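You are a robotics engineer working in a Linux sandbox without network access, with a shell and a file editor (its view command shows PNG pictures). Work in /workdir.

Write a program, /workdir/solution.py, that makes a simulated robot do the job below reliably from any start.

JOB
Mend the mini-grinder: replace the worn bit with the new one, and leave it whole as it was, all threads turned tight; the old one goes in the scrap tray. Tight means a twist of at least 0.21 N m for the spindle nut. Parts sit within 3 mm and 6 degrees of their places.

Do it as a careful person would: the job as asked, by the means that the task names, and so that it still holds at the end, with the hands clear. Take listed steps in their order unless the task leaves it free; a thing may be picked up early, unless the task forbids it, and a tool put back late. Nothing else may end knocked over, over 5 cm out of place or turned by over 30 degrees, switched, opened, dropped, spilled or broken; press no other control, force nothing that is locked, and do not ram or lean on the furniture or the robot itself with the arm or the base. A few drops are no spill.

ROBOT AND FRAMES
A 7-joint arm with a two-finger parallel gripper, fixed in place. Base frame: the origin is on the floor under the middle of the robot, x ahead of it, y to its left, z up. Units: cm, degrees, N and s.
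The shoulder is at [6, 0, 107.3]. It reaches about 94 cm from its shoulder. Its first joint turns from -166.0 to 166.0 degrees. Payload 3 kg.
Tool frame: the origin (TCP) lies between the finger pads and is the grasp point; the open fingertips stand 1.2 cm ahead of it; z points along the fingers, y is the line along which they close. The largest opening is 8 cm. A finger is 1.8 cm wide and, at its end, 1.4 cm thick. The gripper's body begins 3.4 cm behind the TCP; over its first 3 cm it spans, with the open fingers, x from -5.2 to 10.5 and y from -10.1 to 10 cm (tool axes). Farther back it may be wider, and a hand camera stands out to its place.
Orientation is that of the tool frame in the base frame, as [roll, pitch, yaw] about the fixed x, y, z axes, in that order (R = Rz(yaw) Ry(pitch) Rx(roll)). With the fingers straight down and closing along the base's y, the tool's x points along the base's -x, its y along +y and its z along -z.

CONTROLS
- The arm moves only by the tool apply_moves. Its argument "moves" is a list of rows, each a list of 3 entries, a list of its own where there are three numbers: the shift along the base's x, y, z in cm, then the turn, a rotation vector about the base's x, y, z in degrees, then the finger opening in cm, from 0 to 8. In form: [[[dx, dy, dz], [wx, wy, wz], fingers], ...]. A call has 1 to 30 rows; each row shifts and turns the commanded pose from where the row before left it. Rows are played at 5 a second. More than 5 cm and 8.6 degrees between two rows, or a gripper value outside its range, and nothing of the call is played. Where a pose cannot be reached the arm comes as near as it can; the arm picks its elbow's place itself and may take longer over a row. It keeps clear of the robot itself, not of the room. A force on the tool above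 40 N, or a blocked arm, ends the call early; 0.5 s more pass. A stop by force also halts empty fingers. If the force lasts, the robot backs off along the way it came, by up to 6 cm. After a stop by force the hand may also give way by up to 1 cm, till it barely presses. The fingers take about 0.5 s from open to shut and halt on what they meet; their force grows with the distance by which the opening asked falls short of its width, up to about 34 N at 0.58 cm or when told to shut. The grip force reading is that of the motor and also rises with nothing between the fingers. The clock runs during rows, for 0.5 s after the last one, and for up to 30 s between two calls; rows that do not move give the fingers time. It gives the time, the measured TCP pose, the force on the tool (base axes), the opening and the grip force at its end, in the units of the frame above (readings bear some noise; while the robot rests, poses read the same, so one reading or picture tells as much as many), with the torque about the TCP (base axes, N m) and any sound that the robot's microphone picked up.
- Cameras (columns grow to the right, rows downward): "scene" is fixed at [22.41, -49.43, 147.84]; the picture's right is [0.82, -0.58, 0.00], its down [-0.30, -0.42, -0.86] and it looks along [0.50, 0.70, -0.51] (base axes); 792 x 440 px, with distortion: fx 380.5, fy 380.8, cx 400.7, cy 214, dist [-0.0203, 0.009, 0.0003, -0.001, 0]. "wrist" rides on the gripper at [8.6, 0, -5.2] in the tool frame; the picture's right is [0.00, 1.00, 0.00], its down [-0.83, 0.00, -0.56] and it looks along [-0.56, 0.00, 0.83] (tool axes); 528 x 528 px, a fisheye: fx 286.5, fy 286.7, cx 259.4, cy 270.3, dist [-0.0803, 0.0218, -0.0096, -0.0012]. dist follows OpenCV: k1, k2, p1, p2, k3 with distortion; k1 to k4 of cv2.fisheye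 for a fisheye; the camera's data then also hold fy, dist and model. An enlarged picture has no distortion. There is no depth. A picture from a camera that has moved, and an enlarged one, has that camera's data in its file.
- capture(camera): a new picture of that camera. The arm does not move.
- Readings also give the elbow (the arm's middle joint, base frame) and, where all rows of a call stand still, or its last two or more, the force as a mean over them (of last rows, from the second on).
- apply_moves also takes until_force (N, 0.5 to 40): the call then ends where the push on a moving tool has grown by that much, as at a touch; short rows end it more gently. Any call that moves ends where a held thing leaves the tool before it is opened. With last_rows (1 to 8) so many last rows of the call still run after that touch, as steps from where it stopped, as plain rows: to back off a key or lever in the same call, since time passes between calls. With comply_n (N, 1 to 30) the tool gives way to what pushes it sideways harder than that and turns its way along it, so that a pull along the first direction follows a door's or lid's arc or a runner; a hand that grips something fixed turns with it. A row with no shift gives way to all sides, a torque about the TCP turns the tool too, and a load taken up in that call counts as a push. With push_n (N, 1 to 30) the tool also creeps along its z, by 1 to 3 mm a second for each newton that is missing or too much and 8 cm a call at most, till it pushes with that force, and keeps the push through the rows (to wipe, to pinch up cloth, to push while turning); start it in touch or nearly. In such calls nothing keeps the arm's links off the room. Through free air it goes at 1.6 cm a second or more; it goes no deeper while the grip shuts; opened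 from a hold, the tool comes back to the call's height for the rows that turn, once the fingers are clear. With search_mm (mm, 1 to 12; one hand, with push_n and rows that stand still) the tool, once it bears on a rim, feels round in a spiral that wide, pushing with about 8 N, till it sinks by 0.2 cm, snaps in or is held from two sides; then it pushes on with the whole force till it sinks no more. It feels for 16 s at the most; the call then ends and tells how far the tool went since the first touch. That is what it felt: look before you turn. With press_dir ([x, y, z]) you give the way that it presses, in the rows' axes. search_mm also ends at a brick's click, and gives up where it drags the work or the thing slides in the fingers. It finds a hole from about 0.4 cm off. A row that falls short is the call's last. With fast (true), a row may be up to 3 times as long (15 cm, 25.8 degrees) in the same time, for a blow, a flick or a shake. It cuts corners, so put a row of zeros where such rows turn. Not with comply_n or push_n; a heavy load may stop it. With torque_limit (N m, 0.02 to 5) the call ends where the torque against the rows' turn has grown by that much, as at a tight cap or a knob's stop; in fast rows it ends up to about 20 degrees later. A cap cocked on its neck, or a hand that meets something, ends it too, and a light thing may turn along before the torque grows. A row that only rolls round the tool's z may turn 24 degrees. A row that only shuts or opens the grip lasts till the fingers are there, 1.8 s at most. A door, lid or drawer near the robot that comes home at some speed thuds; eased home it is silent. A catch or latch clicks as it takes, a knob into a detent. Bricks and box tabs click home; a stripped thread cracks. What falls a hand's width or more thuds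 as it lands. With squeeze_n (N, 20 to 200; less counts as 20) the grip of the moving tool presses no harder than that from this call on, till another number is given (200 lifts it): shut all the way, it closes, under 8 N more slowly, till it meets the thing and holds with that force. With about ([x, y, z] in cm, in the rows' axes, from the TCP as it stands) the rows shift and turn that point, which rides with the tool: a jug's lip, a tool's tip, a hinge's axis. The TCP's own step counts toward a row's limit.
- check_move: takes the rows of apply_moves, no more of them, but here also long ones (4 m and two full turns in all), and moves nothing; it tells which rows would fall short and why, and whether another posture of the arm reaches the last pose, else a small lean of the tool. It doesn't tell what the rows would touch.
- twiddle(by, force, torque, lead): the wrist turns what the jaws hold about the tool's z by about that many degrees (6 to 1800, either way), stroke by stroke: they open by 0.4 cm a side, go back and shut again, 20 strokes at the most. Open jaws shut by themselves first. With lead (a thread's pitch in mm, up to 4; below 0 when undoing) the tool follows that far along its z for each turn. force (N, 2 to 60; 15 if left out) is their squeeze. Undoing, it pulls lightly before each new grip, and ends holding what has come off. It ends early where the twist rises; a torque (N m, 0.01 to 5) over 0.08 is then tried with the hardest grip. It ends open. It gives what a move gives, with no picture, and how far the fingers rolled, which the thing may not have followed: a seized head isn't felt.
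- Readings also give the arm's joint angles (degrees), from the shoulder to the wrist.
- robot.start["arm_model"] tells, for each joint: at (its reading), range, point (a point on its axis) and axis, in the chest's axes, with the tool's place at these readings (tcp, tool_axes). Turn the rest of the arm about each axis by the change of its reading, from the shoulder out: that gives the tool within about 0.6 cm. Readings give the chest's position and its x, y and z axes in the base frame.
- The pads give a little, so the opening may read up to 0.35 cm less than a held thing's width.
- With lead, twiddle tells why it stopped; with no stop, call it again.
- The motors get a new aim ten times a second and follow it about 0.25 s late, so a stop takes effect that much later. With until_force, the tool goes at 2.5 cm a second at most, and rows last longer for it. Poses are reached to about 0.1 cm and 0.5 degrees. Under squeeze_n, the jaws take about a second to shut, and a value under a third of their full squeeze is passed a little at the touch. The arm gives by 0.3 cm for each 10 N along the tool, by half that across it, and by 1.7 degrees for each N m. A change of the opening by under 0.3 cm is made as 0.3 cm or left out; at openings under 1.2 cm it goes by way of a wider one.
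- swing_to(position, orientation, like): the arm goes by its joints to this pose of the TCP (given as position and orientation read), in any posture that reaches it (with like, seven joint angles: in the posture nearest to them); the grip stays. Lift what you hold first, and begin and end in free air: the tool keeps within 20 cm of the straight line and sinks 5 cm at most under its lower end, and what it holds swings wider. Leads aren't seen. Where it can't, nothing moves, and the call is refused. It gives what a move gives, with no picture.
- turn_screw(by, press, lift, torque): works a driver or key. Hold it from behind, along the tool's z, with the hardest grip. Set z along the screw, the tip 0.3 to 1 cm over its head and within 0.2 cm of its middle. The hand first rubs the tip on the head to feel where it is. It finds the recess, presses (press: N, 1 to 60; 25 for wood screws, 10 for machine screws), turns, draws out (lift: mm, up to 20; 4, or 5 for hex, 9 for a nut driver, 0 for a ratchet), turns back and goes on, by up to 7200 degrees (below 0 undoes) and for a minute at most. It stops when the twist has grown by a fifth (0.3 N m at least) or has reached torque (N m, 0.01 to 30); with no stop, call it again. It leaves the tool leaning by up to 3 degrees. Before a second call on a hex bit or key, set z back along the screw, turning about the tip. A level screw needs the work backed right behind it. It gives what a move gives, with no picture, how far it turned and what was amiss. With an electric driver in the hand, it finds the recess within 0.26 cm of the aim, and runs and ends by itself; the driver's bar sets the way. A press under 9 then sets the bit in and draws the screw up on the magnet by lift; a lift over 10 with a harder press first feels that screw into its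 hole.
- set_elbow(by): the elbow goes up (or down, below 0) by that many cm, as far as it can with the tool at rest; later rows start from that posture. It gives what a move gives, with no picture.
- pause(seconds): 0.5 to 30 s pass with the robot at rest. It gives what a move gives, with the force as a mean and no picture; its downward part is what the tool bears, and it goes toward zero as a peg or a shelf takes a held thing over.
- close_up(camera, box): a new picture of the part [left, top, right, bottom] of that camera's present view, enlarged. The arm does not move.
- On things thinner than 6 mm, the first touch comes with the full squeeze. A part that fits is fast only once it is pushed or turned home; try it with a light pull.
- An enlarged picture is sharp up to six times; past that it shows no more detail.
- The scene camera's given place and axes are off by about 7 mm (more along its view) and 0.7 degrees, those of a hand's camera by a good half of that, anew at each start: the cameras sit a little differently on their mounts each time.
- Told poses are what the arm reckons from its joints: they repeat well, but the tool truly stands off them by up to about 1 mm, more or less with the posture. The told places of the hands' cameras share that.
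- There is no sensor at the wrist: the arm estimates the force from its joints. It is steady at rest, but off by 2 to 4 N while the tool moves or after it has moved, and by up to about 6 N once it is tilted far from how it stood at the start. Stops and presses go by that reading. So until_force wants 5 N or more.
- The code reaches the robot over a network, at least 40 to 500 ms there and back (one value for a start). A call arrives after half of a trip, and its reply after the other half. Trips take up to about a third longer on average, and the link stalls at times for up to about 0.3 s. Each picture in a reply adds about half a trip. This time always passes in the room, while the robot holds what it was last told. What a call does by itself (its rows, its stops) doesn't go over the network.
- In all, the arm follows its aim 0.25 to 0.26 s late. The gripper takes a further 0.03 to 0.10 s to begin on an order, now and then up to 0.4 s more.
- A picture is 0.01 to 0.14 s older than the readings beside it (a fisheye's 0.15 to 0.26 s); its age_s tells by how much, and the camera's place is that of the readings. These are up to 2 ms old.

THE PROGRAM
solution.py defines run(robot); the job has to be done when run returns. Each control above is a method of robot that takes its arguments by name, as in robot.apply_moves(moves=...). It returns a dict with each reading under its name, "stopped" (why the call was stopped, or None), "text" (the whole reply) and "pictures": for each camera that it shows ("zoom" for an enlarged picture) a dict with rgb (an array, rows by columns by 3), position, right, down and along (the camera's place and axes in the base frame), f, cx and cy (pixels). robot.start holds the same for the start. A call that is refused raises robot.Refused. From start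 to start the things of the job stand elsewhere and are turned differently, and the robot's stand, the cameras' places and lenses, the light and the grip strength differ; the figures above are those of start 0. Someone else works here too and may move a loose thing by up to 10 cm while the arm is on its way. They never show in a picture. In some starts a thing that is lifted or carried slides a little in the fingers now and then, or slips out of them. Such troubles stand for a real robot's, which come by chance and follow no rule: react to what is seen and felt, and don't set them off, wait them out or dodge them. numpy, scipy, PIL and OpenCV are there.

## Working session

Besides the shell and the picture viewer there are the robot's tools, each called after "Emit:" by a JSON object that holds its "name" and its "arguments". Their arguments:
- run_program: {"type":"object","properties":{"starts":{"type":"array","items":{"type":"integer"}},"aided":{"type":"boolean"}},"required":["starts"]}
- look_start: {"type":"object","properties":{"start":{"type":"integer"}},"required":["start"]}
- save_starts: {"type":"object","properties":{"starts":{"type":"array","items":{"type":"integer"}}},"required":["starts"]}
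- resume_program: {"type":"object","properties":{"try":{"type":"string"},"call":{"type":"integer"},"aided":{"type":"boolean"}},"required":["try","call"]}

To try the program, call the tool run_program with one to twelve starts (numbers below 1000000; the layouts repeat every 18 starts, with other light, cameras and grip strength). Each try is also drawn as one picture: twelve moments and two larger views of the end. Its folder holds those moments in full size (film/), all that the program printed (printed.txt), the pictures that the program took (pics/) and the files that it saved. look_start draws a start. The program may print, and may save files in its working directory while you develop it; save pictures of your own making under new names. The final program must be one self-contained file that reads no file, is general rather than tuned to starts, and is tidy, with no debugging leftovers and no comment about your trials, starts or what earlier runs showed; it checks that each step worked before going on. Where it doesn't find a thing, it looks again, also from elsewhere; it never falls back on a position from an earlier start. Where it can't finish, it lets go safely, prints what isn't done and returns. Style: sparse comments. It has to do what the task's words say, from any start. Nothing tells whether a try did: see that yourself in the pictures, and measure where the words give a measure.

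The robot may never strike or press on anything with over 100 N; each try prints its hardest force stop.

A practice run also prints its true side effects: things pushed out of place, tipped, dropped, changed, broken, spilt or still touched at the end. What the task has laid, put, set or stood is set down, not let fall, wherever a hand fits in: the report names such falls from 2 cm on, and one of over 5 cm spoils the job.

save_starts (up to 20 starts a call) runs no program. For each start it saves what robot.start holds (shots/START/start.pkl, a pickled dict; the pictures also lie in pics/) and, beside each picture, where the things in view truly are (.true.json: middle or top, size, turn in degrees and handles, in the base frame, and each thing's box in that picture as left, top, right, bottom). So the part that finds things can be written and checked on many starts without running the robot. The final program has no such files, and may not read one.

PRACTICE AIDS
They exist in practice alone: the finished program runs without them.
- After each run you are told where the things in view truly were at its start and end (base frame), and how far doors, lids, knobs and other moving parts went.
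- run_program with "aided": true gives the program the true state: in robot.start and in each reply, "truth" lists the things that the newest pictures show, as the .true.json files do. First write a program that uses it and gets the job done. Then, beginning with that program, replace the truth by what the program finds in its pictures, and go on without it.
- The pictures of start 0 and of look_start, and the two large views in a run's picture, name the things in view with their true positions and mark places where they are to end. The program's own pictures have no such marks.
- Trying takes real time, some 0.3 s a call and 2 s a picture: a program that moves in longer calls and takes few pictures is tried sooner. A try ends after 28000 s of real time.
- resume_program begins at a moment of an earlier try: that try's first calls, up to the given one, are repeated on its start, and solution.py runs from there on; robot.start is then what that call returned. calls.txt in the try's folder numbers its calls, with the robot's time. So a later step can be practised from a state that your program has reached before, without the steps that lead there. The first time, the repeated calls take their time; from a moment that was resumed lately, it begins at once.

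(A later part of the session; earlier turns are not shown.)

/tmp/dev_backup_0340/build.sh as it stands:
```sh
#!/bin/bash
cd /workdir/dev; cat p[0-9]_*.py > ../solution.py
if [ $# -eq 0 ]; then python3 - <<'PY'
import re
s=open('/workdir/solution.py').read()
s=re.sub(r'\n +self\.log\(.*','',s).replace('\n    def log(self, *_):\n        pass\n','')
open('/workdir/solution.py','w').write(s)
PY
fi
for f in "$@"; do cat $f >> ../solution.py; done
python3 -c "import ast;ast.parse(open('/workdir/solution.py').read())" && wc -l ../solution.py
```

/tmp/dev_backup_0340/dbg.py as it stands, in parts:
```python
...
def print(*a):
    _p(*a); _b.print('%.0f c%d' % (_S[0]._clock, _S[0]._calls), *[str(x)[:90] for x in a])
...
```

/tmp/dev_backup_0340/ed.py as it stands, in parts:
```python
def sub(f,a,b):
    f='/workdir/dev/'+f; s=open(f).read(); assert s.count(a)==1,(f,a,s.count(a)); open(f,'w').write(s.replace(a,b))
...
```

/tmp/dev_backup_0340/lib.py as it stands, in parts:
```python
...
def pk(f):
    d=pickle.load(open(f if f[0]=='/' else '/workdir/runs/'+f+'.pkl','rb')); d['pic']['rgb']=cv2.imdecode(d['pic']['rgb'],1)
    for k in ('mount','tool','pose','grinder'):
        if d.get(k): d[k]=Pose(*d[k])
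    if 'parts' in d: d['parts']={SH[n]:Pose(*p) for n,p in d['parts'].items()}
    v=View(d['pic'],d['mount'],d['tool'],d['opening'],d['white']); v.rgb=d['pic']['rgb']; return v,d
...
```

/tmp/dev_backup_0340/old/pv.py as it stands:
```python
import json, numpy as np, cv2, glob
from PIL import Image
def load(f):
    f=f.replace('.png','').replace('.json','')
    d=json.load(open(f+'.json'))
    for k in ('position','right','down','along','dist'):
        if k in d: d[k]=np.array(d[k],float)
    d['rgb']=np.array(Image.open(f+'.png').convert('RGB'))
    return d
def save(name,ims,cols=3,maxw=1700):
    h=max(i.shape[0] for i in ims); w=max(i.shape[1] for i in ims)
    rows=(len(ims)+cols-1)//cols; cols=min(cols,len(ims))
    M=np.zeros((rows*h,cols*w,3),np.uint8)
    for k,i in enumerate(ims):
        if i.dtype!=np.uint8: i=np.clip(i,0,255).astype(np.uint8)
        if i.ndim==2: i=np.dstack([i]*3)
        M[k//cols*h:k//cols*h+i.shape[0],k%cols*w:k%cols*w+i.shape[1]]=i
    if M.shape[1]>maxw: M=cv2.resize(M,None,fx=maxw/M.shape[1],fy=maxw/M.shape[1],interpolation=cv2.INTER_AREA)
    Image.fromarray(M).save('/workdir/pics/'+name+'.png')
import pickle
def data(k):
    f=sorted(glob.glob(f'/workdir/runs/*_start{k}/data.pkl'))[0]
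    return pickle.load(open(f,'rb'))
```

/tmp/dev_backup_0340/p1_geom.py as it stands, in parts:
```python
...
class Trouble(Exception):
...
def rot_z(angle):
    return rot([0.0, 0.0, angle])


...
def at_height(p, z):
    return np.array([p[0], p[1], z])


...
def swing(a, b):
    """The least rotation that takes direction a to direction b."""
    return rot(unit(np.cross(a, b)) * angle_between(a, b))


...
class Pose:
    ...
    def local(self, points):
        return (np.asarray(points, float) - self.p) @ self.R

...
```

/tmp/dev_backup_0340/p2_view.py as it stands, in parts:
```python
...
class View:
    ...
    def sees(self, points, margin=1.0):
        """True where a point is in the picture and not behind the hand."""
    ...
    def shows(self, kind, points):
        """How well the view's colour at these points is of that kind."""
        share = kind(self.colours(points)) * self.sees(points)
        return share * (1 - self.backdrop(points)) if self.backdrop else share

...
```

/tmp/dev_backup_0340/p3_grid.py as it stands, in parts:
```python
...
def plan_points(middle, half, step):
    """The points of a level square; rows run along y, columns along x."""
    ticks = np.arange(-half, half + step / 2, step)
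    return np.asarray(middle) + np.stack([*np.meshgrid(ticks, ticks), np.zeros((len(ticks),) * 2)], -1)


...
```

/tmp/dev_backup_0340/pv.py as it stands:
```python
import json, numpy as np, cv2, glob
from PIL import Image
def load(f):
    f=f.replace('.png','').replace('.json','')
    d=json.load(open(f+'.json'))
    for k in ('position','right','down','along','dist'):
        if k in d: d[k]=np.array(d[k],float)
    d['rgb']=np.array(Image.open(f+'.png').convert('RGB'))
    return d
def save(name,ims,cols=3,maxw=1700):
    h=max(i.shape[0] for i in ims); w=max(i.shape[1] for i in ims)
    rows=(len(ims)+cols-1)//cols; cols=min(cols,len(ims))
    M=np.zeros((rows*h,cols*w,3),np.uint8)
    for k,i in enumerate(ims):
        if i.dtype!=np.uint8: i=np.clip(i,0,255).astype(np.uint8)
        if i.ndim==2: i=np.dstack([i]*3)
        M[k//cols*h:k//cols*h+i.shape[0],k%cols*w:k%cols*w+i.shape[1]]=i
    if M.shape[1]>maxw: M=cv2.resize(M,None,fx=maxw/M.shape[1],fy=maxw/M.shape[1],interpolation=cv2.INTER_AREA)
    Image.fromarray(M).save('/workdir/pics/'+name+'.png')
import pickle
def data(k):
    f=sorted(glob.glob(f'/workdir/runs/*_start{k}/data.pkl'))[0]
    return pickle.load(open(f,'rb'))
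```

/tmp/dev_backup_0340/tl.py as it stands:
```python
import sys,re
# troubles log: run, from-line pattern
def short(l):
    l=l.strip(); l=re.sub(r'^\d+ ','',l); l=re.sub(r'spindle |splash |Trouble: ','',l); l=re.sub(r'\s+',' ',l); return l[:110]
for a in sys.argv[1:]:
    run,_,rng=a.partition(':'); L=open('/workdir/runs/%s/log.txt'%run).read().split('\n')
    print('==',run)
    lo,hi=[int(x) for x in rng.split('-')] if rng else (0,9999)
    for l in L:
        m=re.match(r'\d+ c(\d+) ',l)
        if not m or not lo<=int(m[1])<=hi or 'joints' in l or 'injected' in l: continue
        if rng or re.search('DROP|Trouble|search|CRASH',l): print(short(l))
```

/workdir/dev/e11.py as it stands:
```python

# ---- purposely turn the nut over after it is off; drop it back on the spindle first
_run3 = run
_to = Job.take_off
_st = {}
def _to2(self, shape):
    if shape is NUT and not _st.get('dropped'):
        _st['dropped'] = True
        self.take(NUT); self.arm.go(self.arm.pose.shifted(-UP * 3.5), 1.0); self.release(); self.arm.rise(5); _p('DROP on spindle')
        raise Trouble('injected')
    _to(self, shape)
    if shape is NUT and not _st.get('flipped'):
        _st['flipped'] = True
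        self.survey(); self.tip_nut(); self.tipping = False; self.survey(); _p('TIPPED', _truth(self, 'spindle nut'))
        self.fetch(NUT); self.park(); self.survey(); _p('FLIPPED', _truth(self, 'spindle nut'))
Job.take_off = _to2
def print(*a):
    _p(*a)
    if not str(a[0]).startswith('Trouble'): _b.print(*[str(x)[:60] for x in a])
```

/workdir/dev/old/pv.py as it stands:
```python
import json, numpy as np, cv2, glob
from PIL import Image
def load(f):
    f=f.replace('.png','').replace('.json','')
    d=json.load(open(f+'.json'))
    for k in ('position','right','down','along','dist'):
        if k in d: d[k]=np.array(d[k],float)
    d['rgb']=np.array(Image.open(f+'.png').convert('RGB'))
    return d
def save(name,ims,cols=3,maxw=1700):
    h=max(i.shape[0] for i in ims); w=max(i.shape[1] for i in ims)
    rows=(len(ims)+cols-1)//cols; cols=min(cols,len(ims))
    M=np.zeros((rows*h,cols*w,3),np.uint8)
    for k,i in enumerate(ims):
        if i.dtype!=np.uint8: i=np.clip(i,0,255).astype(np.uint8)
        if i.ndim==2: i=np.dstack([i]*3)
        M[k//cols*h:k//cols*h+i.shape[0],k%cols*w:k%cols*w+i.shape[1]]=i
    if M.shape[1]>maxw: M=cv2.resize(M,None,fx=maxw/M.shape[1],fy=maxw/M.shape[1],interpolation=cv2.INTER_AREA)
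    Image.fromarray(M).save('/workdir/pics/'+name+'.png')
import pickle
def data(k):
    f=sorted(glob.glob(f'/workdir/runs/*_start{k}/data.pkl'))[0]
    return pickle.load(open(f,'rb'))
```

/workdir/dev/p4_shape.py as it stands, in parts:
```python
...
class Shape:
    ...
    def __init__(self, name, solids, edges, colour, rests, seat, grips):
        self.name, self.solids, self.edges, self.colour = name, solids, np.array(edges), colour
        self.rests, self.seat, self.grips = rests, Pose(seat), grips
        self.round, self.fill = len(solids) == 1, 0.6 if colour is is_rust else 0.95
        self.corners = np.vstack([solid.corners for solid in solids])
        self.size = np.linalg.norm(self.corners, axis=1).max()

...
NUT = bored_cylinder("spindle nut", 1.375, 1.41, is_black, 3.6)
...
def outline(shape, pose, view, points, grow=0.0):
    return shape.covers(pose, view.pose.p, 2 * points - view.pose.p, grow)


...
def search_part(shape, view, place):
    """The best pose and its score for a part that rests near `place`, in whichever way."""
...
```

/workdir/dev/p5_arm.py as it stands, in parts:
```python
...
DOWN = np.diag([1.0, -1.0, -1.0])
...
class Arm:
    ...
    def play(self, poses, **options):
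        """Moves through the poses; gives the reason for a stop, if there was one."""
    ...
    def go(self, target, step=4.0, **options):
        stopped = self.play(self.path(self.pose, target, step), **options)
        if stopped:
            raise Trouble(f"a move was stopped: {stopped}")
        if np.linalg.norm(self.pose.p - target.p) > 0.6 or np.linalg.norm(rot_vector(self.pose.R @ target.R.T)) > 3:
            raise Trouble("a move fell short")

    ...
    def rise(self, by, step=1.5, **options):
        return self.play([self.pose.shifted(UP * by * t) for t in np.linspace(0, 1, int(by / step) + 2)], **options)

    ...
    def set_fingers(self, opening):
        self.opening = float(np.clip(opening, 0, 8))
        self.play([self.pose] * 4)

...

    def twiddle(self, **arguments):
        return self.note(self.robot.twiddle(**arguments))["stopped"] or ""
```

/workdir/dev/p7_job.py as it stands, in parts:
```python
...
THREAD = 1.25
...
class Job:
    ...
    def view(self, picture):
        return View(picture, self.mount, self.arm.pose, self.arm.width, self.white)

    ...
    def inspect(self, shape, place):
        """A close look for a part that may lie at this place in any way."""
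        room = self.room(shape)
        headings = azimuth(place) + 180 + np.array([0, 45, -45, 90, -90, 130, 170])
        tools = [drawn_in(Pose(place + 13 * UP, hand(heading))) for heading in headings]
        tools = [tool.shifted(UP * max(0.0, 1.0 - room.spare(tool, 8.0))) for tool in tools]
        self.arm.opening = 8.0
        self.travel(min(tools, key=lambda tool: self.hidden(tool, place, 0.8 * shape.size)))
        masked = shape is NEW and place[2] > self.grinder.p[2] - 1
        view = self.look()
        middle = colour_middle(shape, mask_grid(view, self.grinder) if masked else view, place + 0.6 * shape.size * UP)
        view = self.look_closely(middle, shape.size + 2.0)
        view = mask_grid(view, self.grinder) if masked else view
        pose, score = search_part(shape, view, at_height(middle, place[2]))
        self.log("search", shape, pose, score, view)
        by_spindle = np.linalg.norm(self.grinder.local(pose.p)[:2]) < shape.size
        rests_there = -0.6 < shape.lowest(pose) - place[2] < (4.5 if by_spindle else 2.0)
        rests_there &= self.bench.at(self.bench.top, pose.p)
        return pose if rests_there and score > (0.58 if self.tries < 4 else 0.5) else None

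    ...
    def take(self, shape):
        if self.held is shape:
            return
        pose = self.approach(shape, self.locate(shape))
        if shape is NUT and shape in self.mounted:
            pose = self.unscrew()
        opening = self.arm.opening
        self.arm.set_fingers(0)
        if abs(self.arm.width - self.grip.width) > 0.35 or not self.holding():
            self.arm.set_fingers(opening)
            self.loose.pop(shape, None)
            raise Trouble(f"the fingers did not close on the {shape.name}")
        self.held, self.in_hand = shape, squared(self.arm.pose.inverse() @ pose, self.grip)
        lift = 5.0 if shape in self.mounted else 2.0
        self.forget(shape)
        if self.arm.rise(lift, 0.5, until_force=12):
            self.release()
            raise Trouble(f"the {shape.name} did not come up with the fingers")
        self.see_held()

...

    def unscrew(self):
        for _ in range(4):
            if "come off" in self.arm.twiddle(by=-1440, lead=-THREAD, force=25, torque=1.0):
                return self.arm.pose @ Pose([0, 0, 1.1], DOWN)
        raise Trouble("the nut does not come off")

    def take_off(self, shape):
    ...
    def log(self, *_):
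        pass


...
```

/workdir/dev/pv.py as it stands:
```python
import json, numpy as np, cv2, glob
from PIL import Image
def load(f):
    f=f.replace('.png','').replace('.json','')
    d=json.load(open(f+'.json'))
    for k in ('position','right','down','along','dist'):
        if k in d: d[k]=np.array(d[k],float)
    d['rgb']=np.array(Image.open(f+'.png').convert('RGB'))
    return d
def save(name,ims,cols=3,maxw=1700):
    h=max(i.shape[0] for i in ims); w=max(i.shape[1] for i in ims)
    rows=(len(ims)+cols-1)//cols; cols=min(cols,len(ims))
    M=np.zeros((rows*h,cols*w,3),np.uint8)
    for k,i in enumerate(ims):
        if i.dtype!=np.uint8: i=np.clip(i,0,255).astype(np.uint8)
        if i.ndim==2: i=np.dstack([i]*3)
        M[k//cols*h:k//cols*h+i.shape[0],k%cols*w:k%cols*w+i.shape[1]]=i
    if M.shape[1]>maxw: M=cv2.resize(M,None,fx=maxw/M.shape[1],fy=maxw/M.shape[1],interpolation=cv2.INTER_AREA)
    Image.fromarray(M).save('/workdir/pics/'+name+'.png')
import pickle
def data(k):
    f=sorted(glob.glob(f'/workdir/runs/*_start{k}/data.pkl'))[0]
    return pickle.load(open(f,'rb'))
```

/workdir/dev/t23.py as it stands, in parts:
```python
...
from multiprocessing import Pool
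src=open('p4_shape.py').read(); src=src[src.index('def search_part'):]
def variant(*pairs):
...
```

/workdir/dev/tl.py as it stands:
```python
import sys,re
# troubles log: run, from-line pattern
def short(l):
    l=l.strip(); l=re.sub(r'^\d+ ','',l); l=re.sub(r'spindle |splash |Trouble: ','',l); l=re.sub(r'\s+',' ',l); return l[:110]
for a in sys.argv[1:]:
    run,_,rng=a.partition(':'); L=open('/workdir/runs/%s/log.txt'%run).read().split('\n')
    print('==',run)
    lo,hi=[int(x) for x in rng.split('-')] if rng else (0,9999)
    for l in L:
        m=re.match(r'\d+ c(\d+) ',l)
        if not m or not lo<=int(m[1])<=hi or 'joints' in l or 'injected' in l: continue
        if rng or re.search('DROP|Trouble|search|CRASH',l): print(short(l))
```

Emit:
{"name": "resume_program", "arguments": {"try": "027_start81", "call": 100}}

```text
start 81: the program ran to its end; ended at 296 s after 4 calls; force stops 0; side effects: mini nut is still touched; picture: runs/028_start81/film.png
truly, at the start (base frame, cm): mini-grinder middle [59.1, 46.1, 78.8], turned -39.0 degrees; new bit middle [75.4, 29.8, 75.2], turned 31.0 degrees; splash hood middle [61.1, 48.5, 83.9], turned -39.0 degrees; spindle nut middle [60.6, 48.0, 84.1], turned -39.0 degrees; worn bit middle [60.6, 48.0, 82.1], turned -39.0 degrees; mini scrap top [43.9, 61.9, 73.4], turned -36.0 degrees; scrap tray middle [43.9, 61.9, 74.4], turned -36.0 degrees
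truly, at the end (base frame, cm): mini-grinder middle [59.1, 46.1, 78.8], turned -39.0 degrees; new bit middle [75.4, 29.8, 75.2], turned 31.0 degrees; splash hood middle [36.8, 49.3, 76.3], turned -39.0 degrees; spindle nut middle [60.6, 48.0, 84.8], turned -21.0 degrees; worn bit middle [60.6, 47.9, 82.1], turned -39.0 degrees; mini scrap top [43.9, 61.9, 73.4], turned -36.0 degrees; grinder leaflet middle [72.8, 68.4, 86.3], turned -45.0 degrees; scrap tray middle [43.9, 61.9, 74.4], turned -36.0 degrees; spares board middle [72.7, 25.0, 74.0], turned -11.0 degrees
start [60.66, 47.92, 85.93] [0.1, 0.9, -1.3] 4.39 None
shut [60.63, 47.95, 85.94] [-0.1, 1.2, -1.3] 2.63 None
tug [60.63, 47.95, 85.94] [-0.2, 0.6, -0.5] 2.63 stopped in row 4: the force on the tool changed by as much as was asked; the commanded pose now lies on the row's line, as far along as the tool got
pause [60.63, 47.96, 85.94] [-0.3, 0.6, -0.6] 2.63 None
```

```bash
cd /workdir/dev && cat > ../solution.py <<'EOF'
def run(robot):
    def show(t, r): print(t, r['position'], r['orientation'][2], r['contact_force'], r['ft_torque'][2], r['width'], r['joint angles'][6], (r['stopped'] or '')[:40])
    show('start', robot.start)
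    for k in range(4):
        show('shut', robot.apply_moves(moves=[[[0,0,0],[0,0,0],0]]*4))
        for i in range(3):
            show('turn', robot.apply_moves(moves=[[[0,0,0.012],[0,0,6],0]]*5))
        r = robot.apply_moves(moves=[[[0,0,0.1],[0,0,0],0]]*8, until_force=6)
        show('tug', r)
        if not r['stopped']:
            show('up', robot.apply_moves(moves=[[[0,0,0.5],[0,0,0],0]]*8, until_force=12))
            break
        robot.apply_moves(moves=[[[0,0,0],[0,0,0],4.3]]*4)
        show('back', robot.apply_moves(moves=[[[0,0,-0.01],[0,0,-6],4.3]]*15))
    robot.capture(camera='wrist')
EOF
```

```text
(no output)
```

Emit:
{"name": "resume_program", "arguments": {"try": "027_start81", "call": 100}}

```text
start 81: the program ran to its end; ended at 304 s after 7 calls; force stops 0; side effects: mini nut is still touched; picture: runs/029_start81/film.png
truly, at the start (base frame, cm): mini-grinder middle [59.1, 46.1, 78.8], turned -39.0 degrees; new bit middle [75.4, 29.8, 75.2], turned 31.0 degrees; splash hood middle [61.1, 48.5, 83.9], turned -39.0 degrees; spindle nut middle [60.6, 48.0, 84.1], turned -39.0 degrees; worn bit middle [60.6, 48.0, 82.1], turned -39.0 degrees; mini scrap top [43.9, 61.9, 73.4], turned -36.0 degrees; scrap tray middle [43.9, 61.9, 74.4], turned -36.0 degrees
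truly, at the end (base frame, cm): mini-grinder middle [59.1, 46.1, 78.8], turned -39.0 degrees; new bit middle [75.4, 29.8, 75.2], turned 31.0 degrees; splash hood middle [36.8, 49.3, 76.3], turned -39.0 degrees; spindle nut middle [60.5, 47.9, 89.4], turned 36.0 degrees; worn bit middle [60.6, 48.0, 82.1], turned -39.0 degrees; mini scrap top [43.9, 61.9, 73.4], turned -36.0 degrees; grinder leaflet middle [72.8, 68.4, 86.3], turned -45.0 degrees; scrap tray middle [43.9, 61.9, 74.4], turned -36.0 degrees; spares board middle [72.7, 25.0, 74.0], turned -11.0 degrees
start [60.66, 47.92, 85.93] -129.1 [0.1, 0.9, -1.3] 0.03 4.39 -2.5 
shut [60.63, 47.95, 85.94] -129.1 [-0.1, 1.2, -1.3] 0.09 2.63 -2.5 
turn [60.64, 47.9, 85.96] -99.2 [-0.2, -0.5, 0.3] -0.07 2.66 -30.0 
turn [60.63, 47.97, 86.15] -69.0 [0.8, 0.2, 0.1] -0.03 2.63 -57.8 
turn [60.66, 47.93, 86.14] -39.0 [1.1, 1.9, -0.1] 0.04 2.63 -85.5 
tug [60.62, 47.98, 86.92] -39.1 [0.0, 0.7, -1.4] -0.01 2.63 -85.5 
up [60.61, 47.9, 90.92] -39.1 [1.4, 0.7, -1.4] 0.01 2.59 -86.3
```

```bash
cd /workdir/dev && cat > t40.py <<'EOF'
from lib import *
import re,sys
def comp(shape,pose,view):
    across = swing(UP, view.pose.p - pose.p)
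    points = pose.p + plan_points(np.zeros(3), 1.3 * shape.size, shape.size / 10).reshape(-1, 3) @ across.T
    points = points[view.sees(points)]
    inside, near = (outline(shape, pose, view, points, grow) for grow in (0.0, 0.4))
    colour = view.shows(shape.colour, points)
    return [colour[part].sum() / (part.sum() + 5) for part in (inside, near & ~inside)]
for f in sorted(glob.glob('/workdir/runs/02[2-7]*/log.txt')):
    run=f.split('/')[-2]
    for l in open(f):
        m=re.search(r'#(\d+) search spindle nut.* tilt (\d+) s([\d.]+)(?: err \[(.*)\])?',l)
        if not m or float(m[3])<0.25: continue
        p='/workdir/runs/%s/fit%03d.pkl'%(run,int(m[1]))
        try: v,d=pk(p)
        except Exception as e: continue
        fill,spill=comp(NUT,d['pose'],v)
        err=np.linalg.norm(np.array(m[4].split(),float)) if m[4] else -1
        cm=min(fill/.95,1)-.5*spill
        print(run,m[1],'tilt',m[2],'s',m[3],'edge %.2f fill %.2f spill %.2f err %.1f'%(float(m[3])/cm,fill,spill,err))
EOF
python3 t40.py
```

```text
023_start62 10 tilt 1 s 0.77 edge 0.85 fill 0.87 spill 0.00 err 0.2
023_start62 39 tilt 0 s 0.71 edge 0.89 fill 0.76 spill 0.00 err 0.2
023_start62 42 tilt 1 s 0.89 edge 0.93 fill 0.91 spill 0.00 err 0.2
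023_start63 27 tilt 1 s 0.90 edge 0.93 fill 0.92 spill 0.00 err 0.1
023_start64 8 tilt 1 s 0.82 edge 0.89 fill 0.95 spill 0.16 err 0.3
023_start66 8 tilt 0 s 0.81 edge 0.89 fill 0.87 spill 0.00 err 0.2
023_start66 24 tilt 1 s 0.81 edge 0.87 fill 0.89 spill 0.00 err 0.3
023_start68 7 tilt 0 s 0.91 edge 0.94 fill 0.93 spill 0.01 err 0.1
023_start69 8 tilt 1 s 0.84 edge 0.87 fill 0.93 spill 0.02 err 0.2
024_start108 16 tilt 0 s 0.88 edge 0.90 fill 0.93 spill 0.00 err -1.0
025_start70 31 tilt 1 s 0.93 edge 0.93 fill 0.97 spill 0.01 err 0.1
025_start71 7 tilt 0 s 0.81 edge 0.86 fill 0.90 spill 0.00 err 0.2
025_start72 8 tilt 0 s 0.95 edge 0.97 fill 0.96 spill 0.04 err 0.2
025_start72 32 tilt 1 s 0.87 edge 0.94 fill 0.88 spill 0.00 err 0.1
025_start74 7 tilt 84 s 0.43 edge 0.68 fill 0.98 spill 0.73 err -1.0
025_start74 8 tilt 1 s 0.81 edge 0.83 fill 0.95 spill 0.05 err 0.1
025_start74 12 tilt 0 s 0.86 edge 0.92 fill 0.96 spill 0.14 err 0.1
025_start74 16 tilt 0 s 0.86 edge 0.91 fill 0.97 spill 0.11 err 0.1
025_start74 18 tilt 90 s 0.40 edge 0.55 fill 0.92 spill 0.50 err -1.0
025_start74 21 tilt 73 s 0.45 edge 0.77 fill 0.93 spill 0.79 err -1.0
025_start74 22 tilt 85 s 0.39 edge 0.62 fill 0.98 spill 0.73 err -1.0
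025_start74 23 tilt 15 s 0.49 edge 0.69 fill 0.92 spill 0.51 err -1.0
025_start74 25 tilt 0 s 0.84 edge 0.91 fill 0.96 spill 0.16 err 0.1
025_start74 29 tilt 0 s 0.87 edge 0.93 fill 0.97 spill 0.12 err 0.1
025_start74 30 tilt 79 s 0.43 edge 0.63 fill 0.97 spill 0.64 err -1.0
025_start74 31 tilt 90 s 0.28 edge 0.49 fill 0.84 spill 0.62 err -1.0
025_start74 37 tilt 73 s 0.44 edge 0.86 fill 0.97 spill 0.97 err -1.0
025_start74 38 tilt 0 s 0.71 edge 0.79 fill 0.95 spill 0.20 err 0.1
025_start74 39 tilt 90 s 0.35 edge 0.57 fill 0.89 spill 0.66 err -1.0
025_start74 41 tilt 87 s 0.41 edge 0.67 fill 0.98 spill 0.77 err -1.0
025_start74 42 tilt 1 s 0.82 edge 0.87 fill 0.96 spill 0.12 err 0.1
025_start74 46 tilt 1 s 0.83 edge 0.90 fill 0.97 spill 0.15 err 0.1
025_start74 47 tilt 86 s 0.43 edge 0.61 fill 0.96 spill 0.60 err -1.0
025_start74 51 tilt 89 s 0.47 edge 0.65 fill 0.94 spill 0.54 err -1.0
025_start74 54 tilt 73 s 0.36 edge 0.73 fill 0.71 spill 0.51 err -1.0
025_start74 55 tilt 14 s 0.43 edge 0.62 fill 0.90 spill 0.50 err -1.0
025_start74 56 tilt 74 s 0.63 edge 0.84 fill 0.97 spill 0.49 err 31.5
025_start74 76 tilt 77 s 0.64 edge 0.85 fill 0.97 spill 0.49 err 13.7
025_start74 77 tilt 28 s 0.69 edge 0.72 fill 0.92 spill 0.02 err 0.3
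025_start74 79 tilt 29 s 0.64 edge 0.66 fill 0.92 spill 0.01 err 0.4
025_start74 81 tilt 1 s 0.61 edge 0.72 fill 0.81 spill 0.01 err 0.1
025_start74 83 tilt 1 s 0.49 edge 0.61 fill 0.78 spill 0.02 err 0.2
025_start74 84 tilt 83 s 0.29 edge 0.52 fill 0.58 spill 0.11 err 9.2
025_start74 86 tilt 90 s 0.40 edge 0.64 fill 0.96 spill 0.76 err -1.0
025_start74 91 tilt 82 s 0.32 edge 0.80 fill 0.51 spill 0.28 err 10.0
025_start74 94 tilt 80 s 0.38 edge 0.55 fill 0.70 spill 0.09 err -1.0
025_start74 95 tilt 86 s 0.30 edge 0.68 fill 0.45 spill 0.07 err 8.5
025_start74 97 tilt 73 s 0.46 edge 0.84 fill 0.94 spill 0.89 err -1.0
025_start74 99 tilt 86 s 0.39 edge 0.61 fill 0.94 spill 0.71 err -1.0
025_start74 100 tilt 26 s 0.48 edge 0.55 fill 0.84 spill 0.02 err 0.3
025_start74 101 tilt 84 s 0.34 edge 0.58 fill 0.64 spill 0.17 err 8.8
025_start74 102 tilt 88 s 0.40 edge 0.65 fill 0.98 spill 0.77 err -1.0
025_start74 105 tilt 88 s 0.43 edge 0.61 fill 0.93 spill 0.54 err -1.0
025_start74 110 tilt 85 s 0.30 edge 0.49 fill 0.74 spill 0.33 err -1.0
025_start74 115 tilt 73 s 0.40 edge 0.71 fill 0.85 spill 0.66 err -1.0
025_start74 117 tilt 25 s 0.52 edge 0.59 fill 0.84 spill 0.02 err 0.4
025_start74 119 tilt 27 s 0.53 edge 0.59 fill 0.85 spill 0.00 err 0.4
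025_start74 120 tilt 24 s 0.59 edge 0.63 fill 0.91 spill 0.04 err 1.2
025_start75 7 tilt 0 s 0.76 edge 0.82 fill 0.89 spill 0.02 err 0.1
025_start75 23 tilt 0 s 0.79 edge 0.88 fill 0.86 spill 0.01 err 0.1
025_start76 7 tilt 0 s 0.90 edge 0.92 fill 0.93 spill 0.01 err 0.2
025_start76 24 tilt 1 s 0.91 edge 0.92 fill 0.97 spill 0.02 err 0.1
025_start77 7 tilt 0 s 0.80 edge 0.89 fill 0.86 spill 0.01 err 0.1
025_start77 24 tilt 0 s 0.80 edge 0.92 fill 0.83 spill 0.00 err 0.1
025_start78 7 tilt 0 s 0.83 edge 0.85 fill 0.93 spill 0.01 err 0.1
025_start78 29 tilt 0 s 0.88 edge 0.88 fill 0.95 spill 0.01 err 0.1
027_start79 7 tilt 1 s 0.91 edge 0.94 fill 0.95 spill 0.06 err 0.2
027_start79 19 tilt 90 s 0.93 edge 1.00 fill 0.89 spill 0.00 err 0.1
027_start80 8 tilt 1 s 0.83 edge 0.90 fill 0.97 spill 0.16 err 0.1
027_start80 18 tilt 0 s 0.83 edge 0.85 fill 0.93 spill 0.01 err 0.1
027_start80 47 tilt 88 s 0.69 edge 0.80 fill 0.83 spill 0.02 err 0.2
027_start81 8 tilt 0 s 0.80 edge 0.84 fill 0.94 spill 0.08 err 0.1
027_start81 17 tilt 1 s 0.92 edge 0.94 fill 0.94 spill 0.01 err 0.2
027_start82 8 tilt 0 s 0.82 edge 0.84 fill 0.95 spill 0.05 err 0.2
027_start82 18 tilt 89 s 0.49 edge 0.69 fill 0.67 spill 0.00 err 0.5
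027_start82 21 tilt 90 s 0.48 edge 0.78 fill 0.91 spill 0.69 err 21.4
027_start82 22 tilt 90 s 0.53 edge 0.80 fill 0.97 spill 0.68 err 19.9
027_start82 24 tilt 86 s 0.50 edge 0.75 fill 0.65 spill 0.02 err 0.6
027_start82 29 tilt 90 s 0.43 edge 0.65 fill 0.92 spill 0.62 err 21.2
027_start82 30 tilt 90 s 0.54 edge 0.81 fill 0.97 spill 0.67 err 20.1
027_start82 32 tilt 89 s 0.51 edge 0.75 fill 0.65 spill 0.00 err 0.5
027_start82 37 tilt 90 s 0.43 edge 0.67 fill 0.96 spill 0.72 err 20.9
027_start82 39 tilt 90 s 0.53 edge 0.78 fill 0.97 spill 0.65 err 20.2
027_start82 40 tilt 89 s 0.43 edge 0.64 fill 0.63 spill 0.00 err 0.5
027_start82 44 tilt 90 s 0.49 edge 0.79 fill 0.96 spill 0.77 err 20.8
027_start82 45 tilt 90 s 0.50 edge 0.77 fill 0.97 spill 0.71 err 20.0
027_start82 47 tilt 88 s 0.47 edge 0.71 fill 0.63 spill 0.01 err 0.6
027_start82 50 tilt 71 s 0.51 edge 0.80 fill 0.97 spill 0.72 err 21.5
027_start82 52 tilt 90 s 0.52 edge 0.81 fill 0.94 spill 0.69 err 19.4
027_start82 53 tilt 89 s 0.45 edge 0.68 fill 0.63 spill 0.00 err 0.4
027_start82 58 tilt 90 s 0.51 edge 0.79 fill 0.96 spill 0.72 err 20.9
027_start82 59 tilt 90 s 0.60 edge 0.89 fill 0.97 spill 0.66 err 20.0
```

```bash
cd /workdir/dev && cat ed.py && python3 - <<'EOF'
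from ed import *
sub('p4_shape.py', "0.6 if colour is is_rust else 0.95", "{is_rust: 0.6, is_black: 0.8}.get(colour, 0.95)")
sub('p7_job.py', "np.array([0, 45, -45, 90, -90, 130, 170])", "np.roll([0, 45, -45, 90, -90, 130, 170], -(self.tries % 3))")
sub('p7_job.py', """    def unscrew(self):
        for _ in range(4):
            if "come off" in self.arm.twiddle(by=-1440, lead=-THREAD, force=25, torque=1.0):
                return self.arm.pose @ Pose([0, 0, 1.1], DOWN)
        raise Trouble("the nut does not come off")
""", """    def unscrew(self, pose):
        \"\"\"Runs the nut up its thread; one that is at the thread's end already is eased off.\"\"\"
        at_end = self.grinder.local(pose.p)[2] > NUT.seat.p[2] + 0.55
        for _ in range(6 if at_end else 3):
            if at_end:
                free = self.arm.ease_off()
            else:
                free = "come off" in self.arm.twiddle(by=-1440, lead=-THREAD, force=25, torque=1.0)
            if free:
                return self.arm.pose @ Pose([0, 0, 1.1], DOWN)
        raise Trouble("the nut does not come off")
""")
sub('p7_job.py', "pose = self.unscrew()", "pose = self.unscrew(pose)")
sub('p5_arm.py', """    def twiddle(self, **arguments):""", """    def ease_off(self):
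        \"\"\"Grips and turns back under a light pull; True if the thing then lifts freely.\"\"\"
        opening, start = self.opening, self.pose
        self.set_fingers(0)
        self.play([Pose(start.p + 0.002 * a * UP, rot_z(a) @ start.R) for a in np.linspace(0, 90, 16)])
        if not self.rise(0.8, 0.1, until_force=6):
            return True
        self.set_fingers(opening)
        self.go(start)
        return False

    def twiddle(self, **arguments):""")
EOF
cat > t41.py <<'EOF'
from lib import *
import re,sys
for f in sorted(glob.glob('/workdir/runs/02[3-7]*/log.txt')):
    run=f.split('/')[-2]
    for l in open(f):
        m=re.search(r'#(\d+) search spindle nut.* tilt (\d+) s([\d.]+)(?: err \[(.*)\])?',l)
        if not m or float(m[3])<0.25 or not m[4]: continue
        e0=np.array(m[4].split(),float)
        if np.linalg.norm(e0)>2 and run!='027_start82' or int(m[2])<5 and run[:3]!='027': continue
        v,d=pk('/workdir/runs/%s/fit%03d.pkl'%(run,int(m[1])))
        lvl=80.5 if d['pose'].p[2]>79 else 73.0
        p,s=search_part(NUT,v,at_height(d['pose'].p,lvl))
        print(run,m[1],'tilt',m[2],'s',m[3],e0,'-> tilt %.0f s %.2f'%(p.tilt,s),p.p-d['pose'].p+e0)
EOF
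python3 t41.py
```

```text
def sub(f,a,b):
    f='/workdir/dev/'+f; s=open(f).read(); assert s.count(a)==1,(f,a,s.count(a)); open(f,'w').write(s.replace(a,b))
def between(f,a,b,new):
    f='/workdir/dev/'+f; s=open(f).read(); assert s.count(a)==1,(a,s.count(a)); i=s.index(a); j=s.index(b,i+1); open(f,'w').write(s[:i]+new+s[j:])
025_start74 77 tilt 28 s 0.69 [ 0.1   0.26 -0.05] -> tilt 27 s 0.71 [ 0.097  0.246 -0.059]
025_start74 79 tilt 29 s 0.64 [ 0.03  0.36 -0.19] -> tilt 3 s 0.70 [-0.027  0.177 -0.166]
025_start74 100 tilt 26 s 0.48 [0.16 0.29 0.01] -> tilt 1 s 0.54 [-0.04   0.146 -0.103]
025_start74 117 tilt 25 s 0.52 [ 0.2   0.33 -0.12] -> tilt 25 s 0.59 [ 0.201  0.331 -0.123]
025_start74 119 tilt 27 s 0.53 [ 0.2   0.35 -0.06] -> tilt 24 s 0.60 [ 0.464  0.695 -0.953]
025_start74 120 tilt 24 s 0.59 [ 0.43  0.71 -0.93] -> tilt 25 s 0.56 [0.138 0.319 0.006]
027_start79 7 tilt 1 s 0.91 [ 0.15  0.01 -0.02] -> tilt 1 s 0.90 [ 0.15   0.01  -0.021]
027_start79 19 tilt 90 s 0.93 [ 0.07  0.07 -0.08] -> tilt 90 s 1.00 [ 0.07   0.07  -0.079]
027_start80 8 tilt 1 s 0.83 [-0.06  0.02 -0.05] -> tilt 1 s 0.83 [-0.06  0.02 -0.05]
027_start80 18 tilt 0 s 0.83 [-0.08  0.05 -0.01] -> tilt 0 s 0.84 [-0.08  0.05 -0.01]
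027_start80 47 tilt 88 s 0.69 [ 0.09  0.08 -0.1 ] -> tilt 88 s 0.79 [ 0.074  0.076 -0.074]
027_start81 8 tilt 0 s 0.80 [0.09 0.07 0.08] -> tilt 0 s 0.80 [0.09 0.07 0.08]
027_start81 17 tilt 1 s 0.92 [0.09 0.14 0.02] -> tilt 1 s 0.93 [0.09 0.14 0.02]
027_start82 8 tilt 0 s 0.82 [0.1  0.12 0.09] -> tilt 0 s 0.82 [0.1  0.12 0.09]
027_start82 18 tilt 89 s 0.49 [ 0.35  0.15 -0.26] -> tilt 89 s 0.58 [ 0.351  0.15  -0.263]
027_start82 21 tilt 90 s 0.48 [-19.67  -8.45   0.96] -> tilt 90 s 0.47 [-19.24   -8.498  -0.005]
027_start82 22 tilt 90 s 0.53 [ -9.29 -17.58   0.31] -> tilt 90 s 0.59 [ -9.494 -17.583   0.574]
027_start82 24 tilt 86 s 0.50 [ 0.42  0.15 -0.38] -> tilt 87 s 0.60 [ 0.428  0.158 -0.402]
027_start82 29 tilt 90 s 0.43 [-19.43  -8.49   1.31] -> tilt 90 s 0.50 [-18.73   -8.571  -0.311]
027_start82 30 tilt 90 s 0.54 [ -9.27 -17.78   0.55] -> tilt 90 s 0.58 [ -9.625 -17.791   1.163]
027_start82 32 tilt 89 s 0.51 [ 0.38  0.15 -0.29] -> tilt 88 s 0.61 [ 0.399  0.131 -0.299]
027_start82 37 tilt 90 s 0.43 [-19.05  -8.6    0.21] -> tilt 90 s 0.43 [-19.121  -8.593   0.21 ]
027_start82 39 tilt 90 s 0.53 [ -9.39 -17.88   0.99] -> tilt 90 s 0.56 [ -9.31  -17.878   0.743]
027_start82 40 tilt 89 s 0.43 [ 0.39  0.15 -0.3 ] -> tilt 89 s 0.51 [ 0.389  0.15  -0.297]
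027_start82 44 tilt 90 s 0.49 [-18.9   -8.56  -0.42] -> tilt 90 s 0.51 [-19.129  -8.534   0.164]
027_start82 45 tilt 90 s 0.50 [ -9.12 -17.81   0.26] -> tilt 90 s 0.57 [ -9.581 -17.825   1.136]
027_start82 47 tilt 88 s 0.47 [ 0.4   0.17 -0.36] -> tilt 88 s 0.63 [ 0.413  0.16  -0.37 ]
027_start82 50 tilt 71 s 0.51 [-19.65  -8.77   0.49] -> tilt 90 s 0.50 [-19.07   -8.481  -0.06 ]
027_start82 52 tilt 90 s 0.52 [ -8.76 -17.36  -0.38] -> tilt 90 s 0.55 [ -8.674 -17.359  -0.64 ]
027_start82 53 tilt 89 s 0.45 [ 0.33  0.13 -0.23] -> tilt 89 s 0.53 [ 0.334  0.131 -0.241]
027_start82 58 tilt 90 s 0.51 [-18.97  -8.67   0.35] -> tilt 90 s 0.51 [-18.793  -8.69   -0.159]
027_start82 59 tilt 90 s 0.60 [ -9.3  -17.75   0.51] -> tilt 90 s 0.60 [ -9.279 -17.749   0.46 ]
```

```bash
cd /workdir/dev && ./build.sh dbg.py e11.py && awk 'length>120' p[0-9]_*.py; cat drop.py drop2.py
```

```text
1620 ../solution.py

# ---- injected drops (development)
_rng = [None]; _armed = [False]; _done = set(); _step = [0]
_att = Job.attempt
def _att2(self, step):
    _step[0] += 1; _cnt[0] = -10
    return _att(self, step)
Job.attempt = _att2
_trav = Job.travel
def _trav2(self, target):
    if _rng[0] is None: _rng[0] = np.random.default_rng(int(self.robot.start['pictures']['scene']['rgb'].sum()) + SEED)
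    rng = _rng[0]
    if not self.held or _step[0] in _done or np.linalg.norm(target.p - self.arm.pose.p) < 6: return _trav(self, target)
    _done.add(_step[0])
    if rng.random() > ODDS.get(self.held.name, 0.8): return _trav(self, target)
    arm = self.arm; legs = []; start = arm.pose; go = arm.go
    def fake(t, step=4.0, **k): legs.extend(arm.path(arm.pose, t, step)[1:]); arm.pose = t
    arm.go = fake; _trav(self, target); del arm.go; arm.pose = start
    n = int(rng.random() ** 1.3 * len(legs))
    poses = [start] + legs[:n + 2]
    rows = [[(b.p - a.p).tolist(), rot_vector(b.R @ a.R.T).tolist(), 0.0 if i < n - 1 else min(8, arm.width + 1.5)] for i, (a, b) in enumerate(zip(poses, poses[1:]))]
    for f in range(0, len(rows), 30): arm.note(self.robot.apply_moves(moves=rows[f:f + 30]))
    arm.rise(1.0); arm.set_fingers(0)
    _p('DROP', self.held.name, 'at', self.grinder.local(poses[min(n, len(poses) - 1)].p))
    raise Trouble('injected')
Job.travel = _trav2
def print(*a):
    _p(*a)
    if not str(a[0]).startswith('Trouble'): _b.print(*[str(x)[:60] for x in a])
SEED = 1; ODDS = {}
SEED = 2; ODDS = {'splash hood': 0.3, 'worn bit': 1.0}
_run2 = run
def run(robot):
    if 'truth' in robot.start and abs(robot.start['truth'][0]['centre'][0] - 62.5) < .1: Job.travel = _trav
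    _run2(robot)
```

Emit:
{"name": "run_program", "arguments": {"starts": [79,81,82,83,84,85], "aided": true}}

```text
start 79: the program ran to its end; ended at 952 s after 494 calls; force stops 0; side effects: none; picture: runs/030_start79/film.png
truly, at the start (base frame, cm): mini-grinder middle [50.4, 47.0, 78.8], turned -54.0 degrees; new bit middle [67.5, 37.7, 75.2], turned 62.0 degrees; splash hood middle [52.9, 48.9, 83.9], turned -54.0 degrees; spindle nut middle [52.3, 48.4, 84.1], turned -54.0 degrees; worn bit middle [52.3, 48.4, 82.1], turned -54.0 degrees; mini scrap top [32.6, 66.8, 73.4], turned -51.0 degrees; spares board middle [64.7, 37.6, 74.0], turned -56.0 degrees
truly, at the end (base frame, cm): mini-grinder middle [50.4, 47.1, 78.8], turned -54.0 degrees; new bit middle [52.3, 48.4, 82.1], turned 91.0 degrees; splash hood middle [52.9, 48.9, 83.9], turned -54.0 degrees; spindle nut middle [52.3, 48.5, 84.1], turned -160.0 degrees; worn bit middle [32.5, 66.6, 74.6], turned -54.0 degrees; mini scrap top [32.6, 66.8, 73.4], turned -51.0 degrees; spares board middle [64.7, 37.6, 74.0], turned -56.0 degrees; scrap tray middle [32.6, 66.8, 74.4], turned -51.0 degrees
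Done.

start 81: the program ran to its end; ended at 768 s after 362 calls; force stops 0; side effects: none; picture: runs/030_start81/film.png
truly, at the start (base frame, cm): mini-grinder middle [59.1, 46.1, 78.8], turned -39.0 degrees; new bit middle [75.4, 29.8, 75.2], turned 31.0 degrees; splash hood middle [61.1, 48.5, 83.9], turned -39.0 degrees; spindle nut middle [60.6, 48.0, 84.1], turned -39.0 degrees; worn bit middle [60.6, 48.0, 82.1], turned -39.0 degrees; mini scrap top [43.9, 61.9, 73.4], turned -36.0 degrees; scrap tray middle [43.9, 61.9, 74.4], turned -36.0 degrees
truly, at the end (base frame, cm): mini-grinder middle [59.1, 46.1, 78.8], turned -39.0 degrees; new bit middle [60.5, 48.0, 82.1], turned 32.0 degrees; splash hood middle [61.0, 48.5, 83.9], turned -39.0 degrees; spindle nut middle [60.6, 48.0, 84.1], turned -93.0 degrees; worn bit middle [44.0, 61.9, 74.6], turned -39.0 degrees; mini scrap top [43.9, 61.9, 73.4], turned -36.0 degrees; scrap tray middle [43.9, 61.9, 74.4], turned -36.0 degrees; grinder leaflet middle [72.8, 68.4, 86.3], turned -45.0 degrees; spares board middle [72.7, 25.0, 74.0], turned -11.0 degrees
Done.

start 82: the program ran to its end; ended at 754 s after 297 calls; force stops 0; side effects: none; picture: runs/030_start82/film.png
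truly, at the start (base frame, cm): mini-grinder middle [51.8, 52.1, 78.8], turned -12.0 degrees; new bit middle [69.4, 45.6, 74.2], turned 46.0 degrees; splash hood middle [52.4, 55.2, 83.9], turned -12.0 degrees; spindle nut middle [52.3, 54.5, 84.1], turned -12.0 degrees; worn bit middle [52.3, 54.5, 82.1], turned -12.0 degrees; mini scrap top [43.0, 76.9, 73.4], turned -50.0 degrees
truly, at the end (base frame, cm): mini-grinder middle [51.8, 52.2, 78.8], turned -12.0 degrees; new bit middle [52.4, 54.5, 82.1], turned -2.0 degrees; splash hood middle [52.5, 55.2, 83.9], turned -12.0 degrees; spindle nut middle [52.3, 54.5, 84.1], turned 41.0 degrees; worn bit middle [43.6, 77.4, 74.6], turned -27.0 degrees; mini scrap top [43.0, 76.9, 73.4], turned -50.0 degrees; spares board middle [64.0, 30.7, 74.0], turned -62.0 degrees; scrap tray middle [43.0, 76.9, 74.4], turned -50.0 degrees; grinder leaflet middle [80.6, 66.4, 86.3], turned -30.0 degrees
Done.

start 83: the program ran to its end; ended at 812 s after 415 calls; force stops 0; side effects: none; picture: runs/030_start83/film.png
truly, at the start (base frame, cm): mini-grinder middle [66.5, 45.7, 78.8], turned -58.0 degrees; new bit middle [70.8, 20.4, 74.2], turned -55.0 degrees; splash hood middle [69.2, 47.4, 83.9], turned -58.0 degrees; spindle nut middle [68.6, 47.0, 84.1], turned -58.0 degrees; worn bit middle [68.6, 47.0, 82.1], turned -58.0 degrees; mini scrap top [48.6, 62.1, 73.4], turned -62.0 degrees
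truly, at the end (base frame, cm): mini-grinder middle [66.6, 45.7, 78.8], turned -58.0 degrees; new bit middle [68.6, 47.0, 82.1], turned 152.0 degrees; splash hood middle [69.3, 47.3, 83.9], turned -58.0 degrees; spindle nut middle [68.6, 47.0, 84.1], turned -147.0 degrees; worn bit middle [48.5, 61.9, 74.6], turned -58.0 degrees; mini scrap top [48.6, 62.1, 73.4], turned -62.0 degrees; grinder leaflet middle [84.0, 63.6, 86.3], turned -46.0 degrees; spares board middle [77.8, 25.6, 74.0], turned -55.0 degrees; scrap tray middle [48.6, 62.1, 74.4], turned -62.0 degrees
Done.

start 84: the program ran to its end; ended at 721 s after 339 calls; force stops 0; side effects: none; picture: runs/030_start84/film.png
truly, at the start (base frame, cm): mini-grinder middle [56.1, 45.1, 78.8], turned -51.0 degrees; new bit middle [69.6, 35.4, 74.2], turned 14.0 degrees; splash hood middle [58.5, 47.1, 83.9], turned -51.0 degrees; spindle nut middle [58.0, 46.6, 84.1], turned -51.0 degrees; worn bit middle [58.0, 46.6, 82.1], turned -51.0 degrees; mini scrap top [33.6, 53.0, 73.4], turned -5.0 degrees
truly, at the end (base frame, cm): mini-grinder middle [56.1, 45.2, 78.8], turned -51.0 degrees; new bit middle [58.0, 46.7, 82.1], turned -52.0 degrees; splash hood middle [58.5, 47.1, 83.9], turned -51.0 degrees; spindle nut middle [58.0, 46.7, 84.1], turned -86.0 degrees; worn bit middle [33.3, 52.8, 74.6], turned -51.0 degrees; mini scrap top [33.6, 53.0, 73.4], turned -5.0 degrees; grinder leaflet middle [71.2, 65.1, 86.3], turned -38.0 degrees; scrap tray middle [33.6, 53.0, 74.4], turned -5.0 degrees; spares board middle [75.0, 24.0, 74.0], turned -54.0 degrees
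Done.

start 85: the program ran to its end; ended at 987 s after 499 calls; force stops 0; side effects: none; picture: runs/030_start85/film.png
truly, at the start (base frame, cm): mini-grinder middle [56.3, 53.8, 78.8], turned -8.0 degrees; new bit middle [67.7, 29.4, 74.2], turned -122.0 degrees; splash hood middle [56.8, 57.0, 83.9], turned -8.0 degrees; spindle nut middle [56.7, 56.2, 84.1], turned -8.0 degrees; worn bit middle [56.7, 56.2, 82.1], turned -8.0 degrees; mini scrap top [41.2, 68.7, 73.4], turned -49.0 degrees
truly, at the end (base frame, cm): mini-grinder middle [56.3, 53.9, 78.8], turned -8.0 degrees; new bit middle [56.7, 56.3, 82.1], turned -122.0 degrees; splash hood middle [56.8, 57.0, 83.9], turned -8.0 degrees; worn bit middle [41.3, 68.5, 74.6], turned 7.0 degrees; mini scrap top [41.2, 68.7, 73.4], turned -49.0 degrees; scrap tray middle [41.2, 68.7, 74.4], turned -49.0 degrees; spares board middle [75.2, 41.8, 74.0], turned -38.0 degrees; grinder leaflet middle [67.4, 81.0, 86.3], turned -38.0 degrees
Done.
```

```bash
cd /workdir/dev && for s in 79 81 82 83 84 85; do python3 tl.py 030_start$s | grep -v search; grep "TIPPED\|FLIPPED" ../runs/030_start$s/log.txt | cut -c1-150; grep "seat \|torque grew" ../runs/030_start$s/log.txt | tail -4 | cut -c1-110; done
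```

```text
== 030_start79
c79 DROP on spindle
c355 the nut did not catch the thread that way up
383 c164 TIPPED {'name': 'spindle nut', 'centre': [15.6, 68.7, 74.4], 'size': [2.8, 2.8, 1.4], 'yaw': 67.0, 'tilt': 90, 'foot_top_z': [72.4, 76.4]}
454 c219 FLIPPED {'name': 'spindle nut', 'centre': [24.3, 58.3, 77.3], 'size': [2.8, 2.8, 1.4], 'yaw': 164.0, 'tilt': 180, 'foot_top_z': [76.5, 78.0]}
899 c448 apply_moves [52.33, 48.38, 85.0] ['stopped in row 20: the torque grew by the amount asked; the comman
910 c458 apply_moves [52.38, 48.43, 84.97] ['stopped in row 3: the torque grew by the amount asked; the comman
915 c464 seat spindle nut [-0.05  0.1  -0.03] 0.48
948 c490 seat splash hood [-0.04  0.06  0.01] 0.5
== 030_start81
c78 DROP on spindle
c153 there is no room to set the nut down
691 c306 apply_moves [60.62, 47.99, 85.09] ['stopped in row 15: the torque grew by the amount asked; the comma
703 c316 apply_moves [60.64, 47.97, 85.16] ['stopped in row 5: the torque grew by the amount asked; the comman
707 c322 seat spindle nut [-0.04  0.08  0.  ] 0.69
764 c358 seat splash hood [-0.02  0.06  0.03] 0.64
== 030_start82
c80 DROP on spindle
c132 a move was stopped: stopped in row 7: the held thing left the tool; the commanded pose is now the measure
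688 c251 apply_moves [52.25, 54.53, 85.19] ['stopped in row 27: the torque grew by the amount asked; the comma
704 c261 apply_moves [52.3, 54.55, 85.17] ['stopped in row 9: the torque grew by the amount asked; the command
710 c267 seat spindle nut [-0.02  0.07 -0.01] 0.16
748 c293 seat splash hood [-0.03  0.07  0.01] 0.41
== 030_start83
c77 DROP on spindle
382 c165 TIPPED {'name': 'spindle nut', 'centre': [46.9, 46.6, 74.4], 'size': [2.8, 2.8, 1.4], 'yaw': 31.0, 'tilt': 90, 'foot_top_z': [72.7, 76.1]}
445 c218 FLIPPED {'name': 'spindle nut', 'centre': [44.8, 48.4, 73.7], 'size': [2.8, 2.8, 1.4], 'yaw': -128.0, 'tilt': 0, 'foot_top_z': [73.0, 74.4]}
757 c365 apply_moves [68.53, 46.97, 85.31] ['stopped in row 3: the torque grew by the amount asked; the comman
768 c375 apply_moves [68.64, 47.04, 85.18] ['stopped in row 6: the torque grew by the amount asked; the comman
772 c381 seat spindle nut [-0.05  0.08 -0.03] 0.7
808 c411 seat splash hood [-0.02  0.06 -0.  ] 0.33
== 030_start84
c80 DROP on spindle
c158 a move fell short
670 c293 apply_moves [57.95, 46.68, 85.1] ['stopped in row 18: the torque grew by the amount asked; the comman
681 c303 apply_moves [57.96, 46.65, 84.92] ['stopped in row 2: the torque grew by the amount asked; the comman
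685 c309 seat spindle nut [-0.04  0.13 -0.06] 0.93
717 c335 seat splash hood [-0.03  0.08  0.02] 0.61
== 030_start85
c78 DROP on spindle
c342 the nut did not catch the thread that way up
410 c167 TIPPED {'name': 'spindle nut', 'centre': [33.3, 60.0, 74.4], 'size': [2.8, 2.8, 1.4], 'yaw': 37.0, 'tilt': 90, 'foot_top_z': [72.4, 76.4]}
478 c219 FLIPPED {'name': 'spindle nut', 'centre': [33.0, 59.7, 77.2], 'size': [2.8, 2.8, 1.4], 'yaw': 105.0, 'tilt': 180, 'foot_top_z': [76.5, 77.9]}
927 c449 apply_moves [56.64, 56.28, 85.04] ['stopped in row 15: the torque grew by the amount asked; the comma
939 c459 apply_moves [56.63, 56.26, 85.08] ['stopped in row 4: the torque grew by the amount asked; the comman
944 c465 seat spindle nut [-0.03  0.08 -0.02] 0.15
982 c495 seat splash hood [0.03 0.03 0.06] 1.89
```

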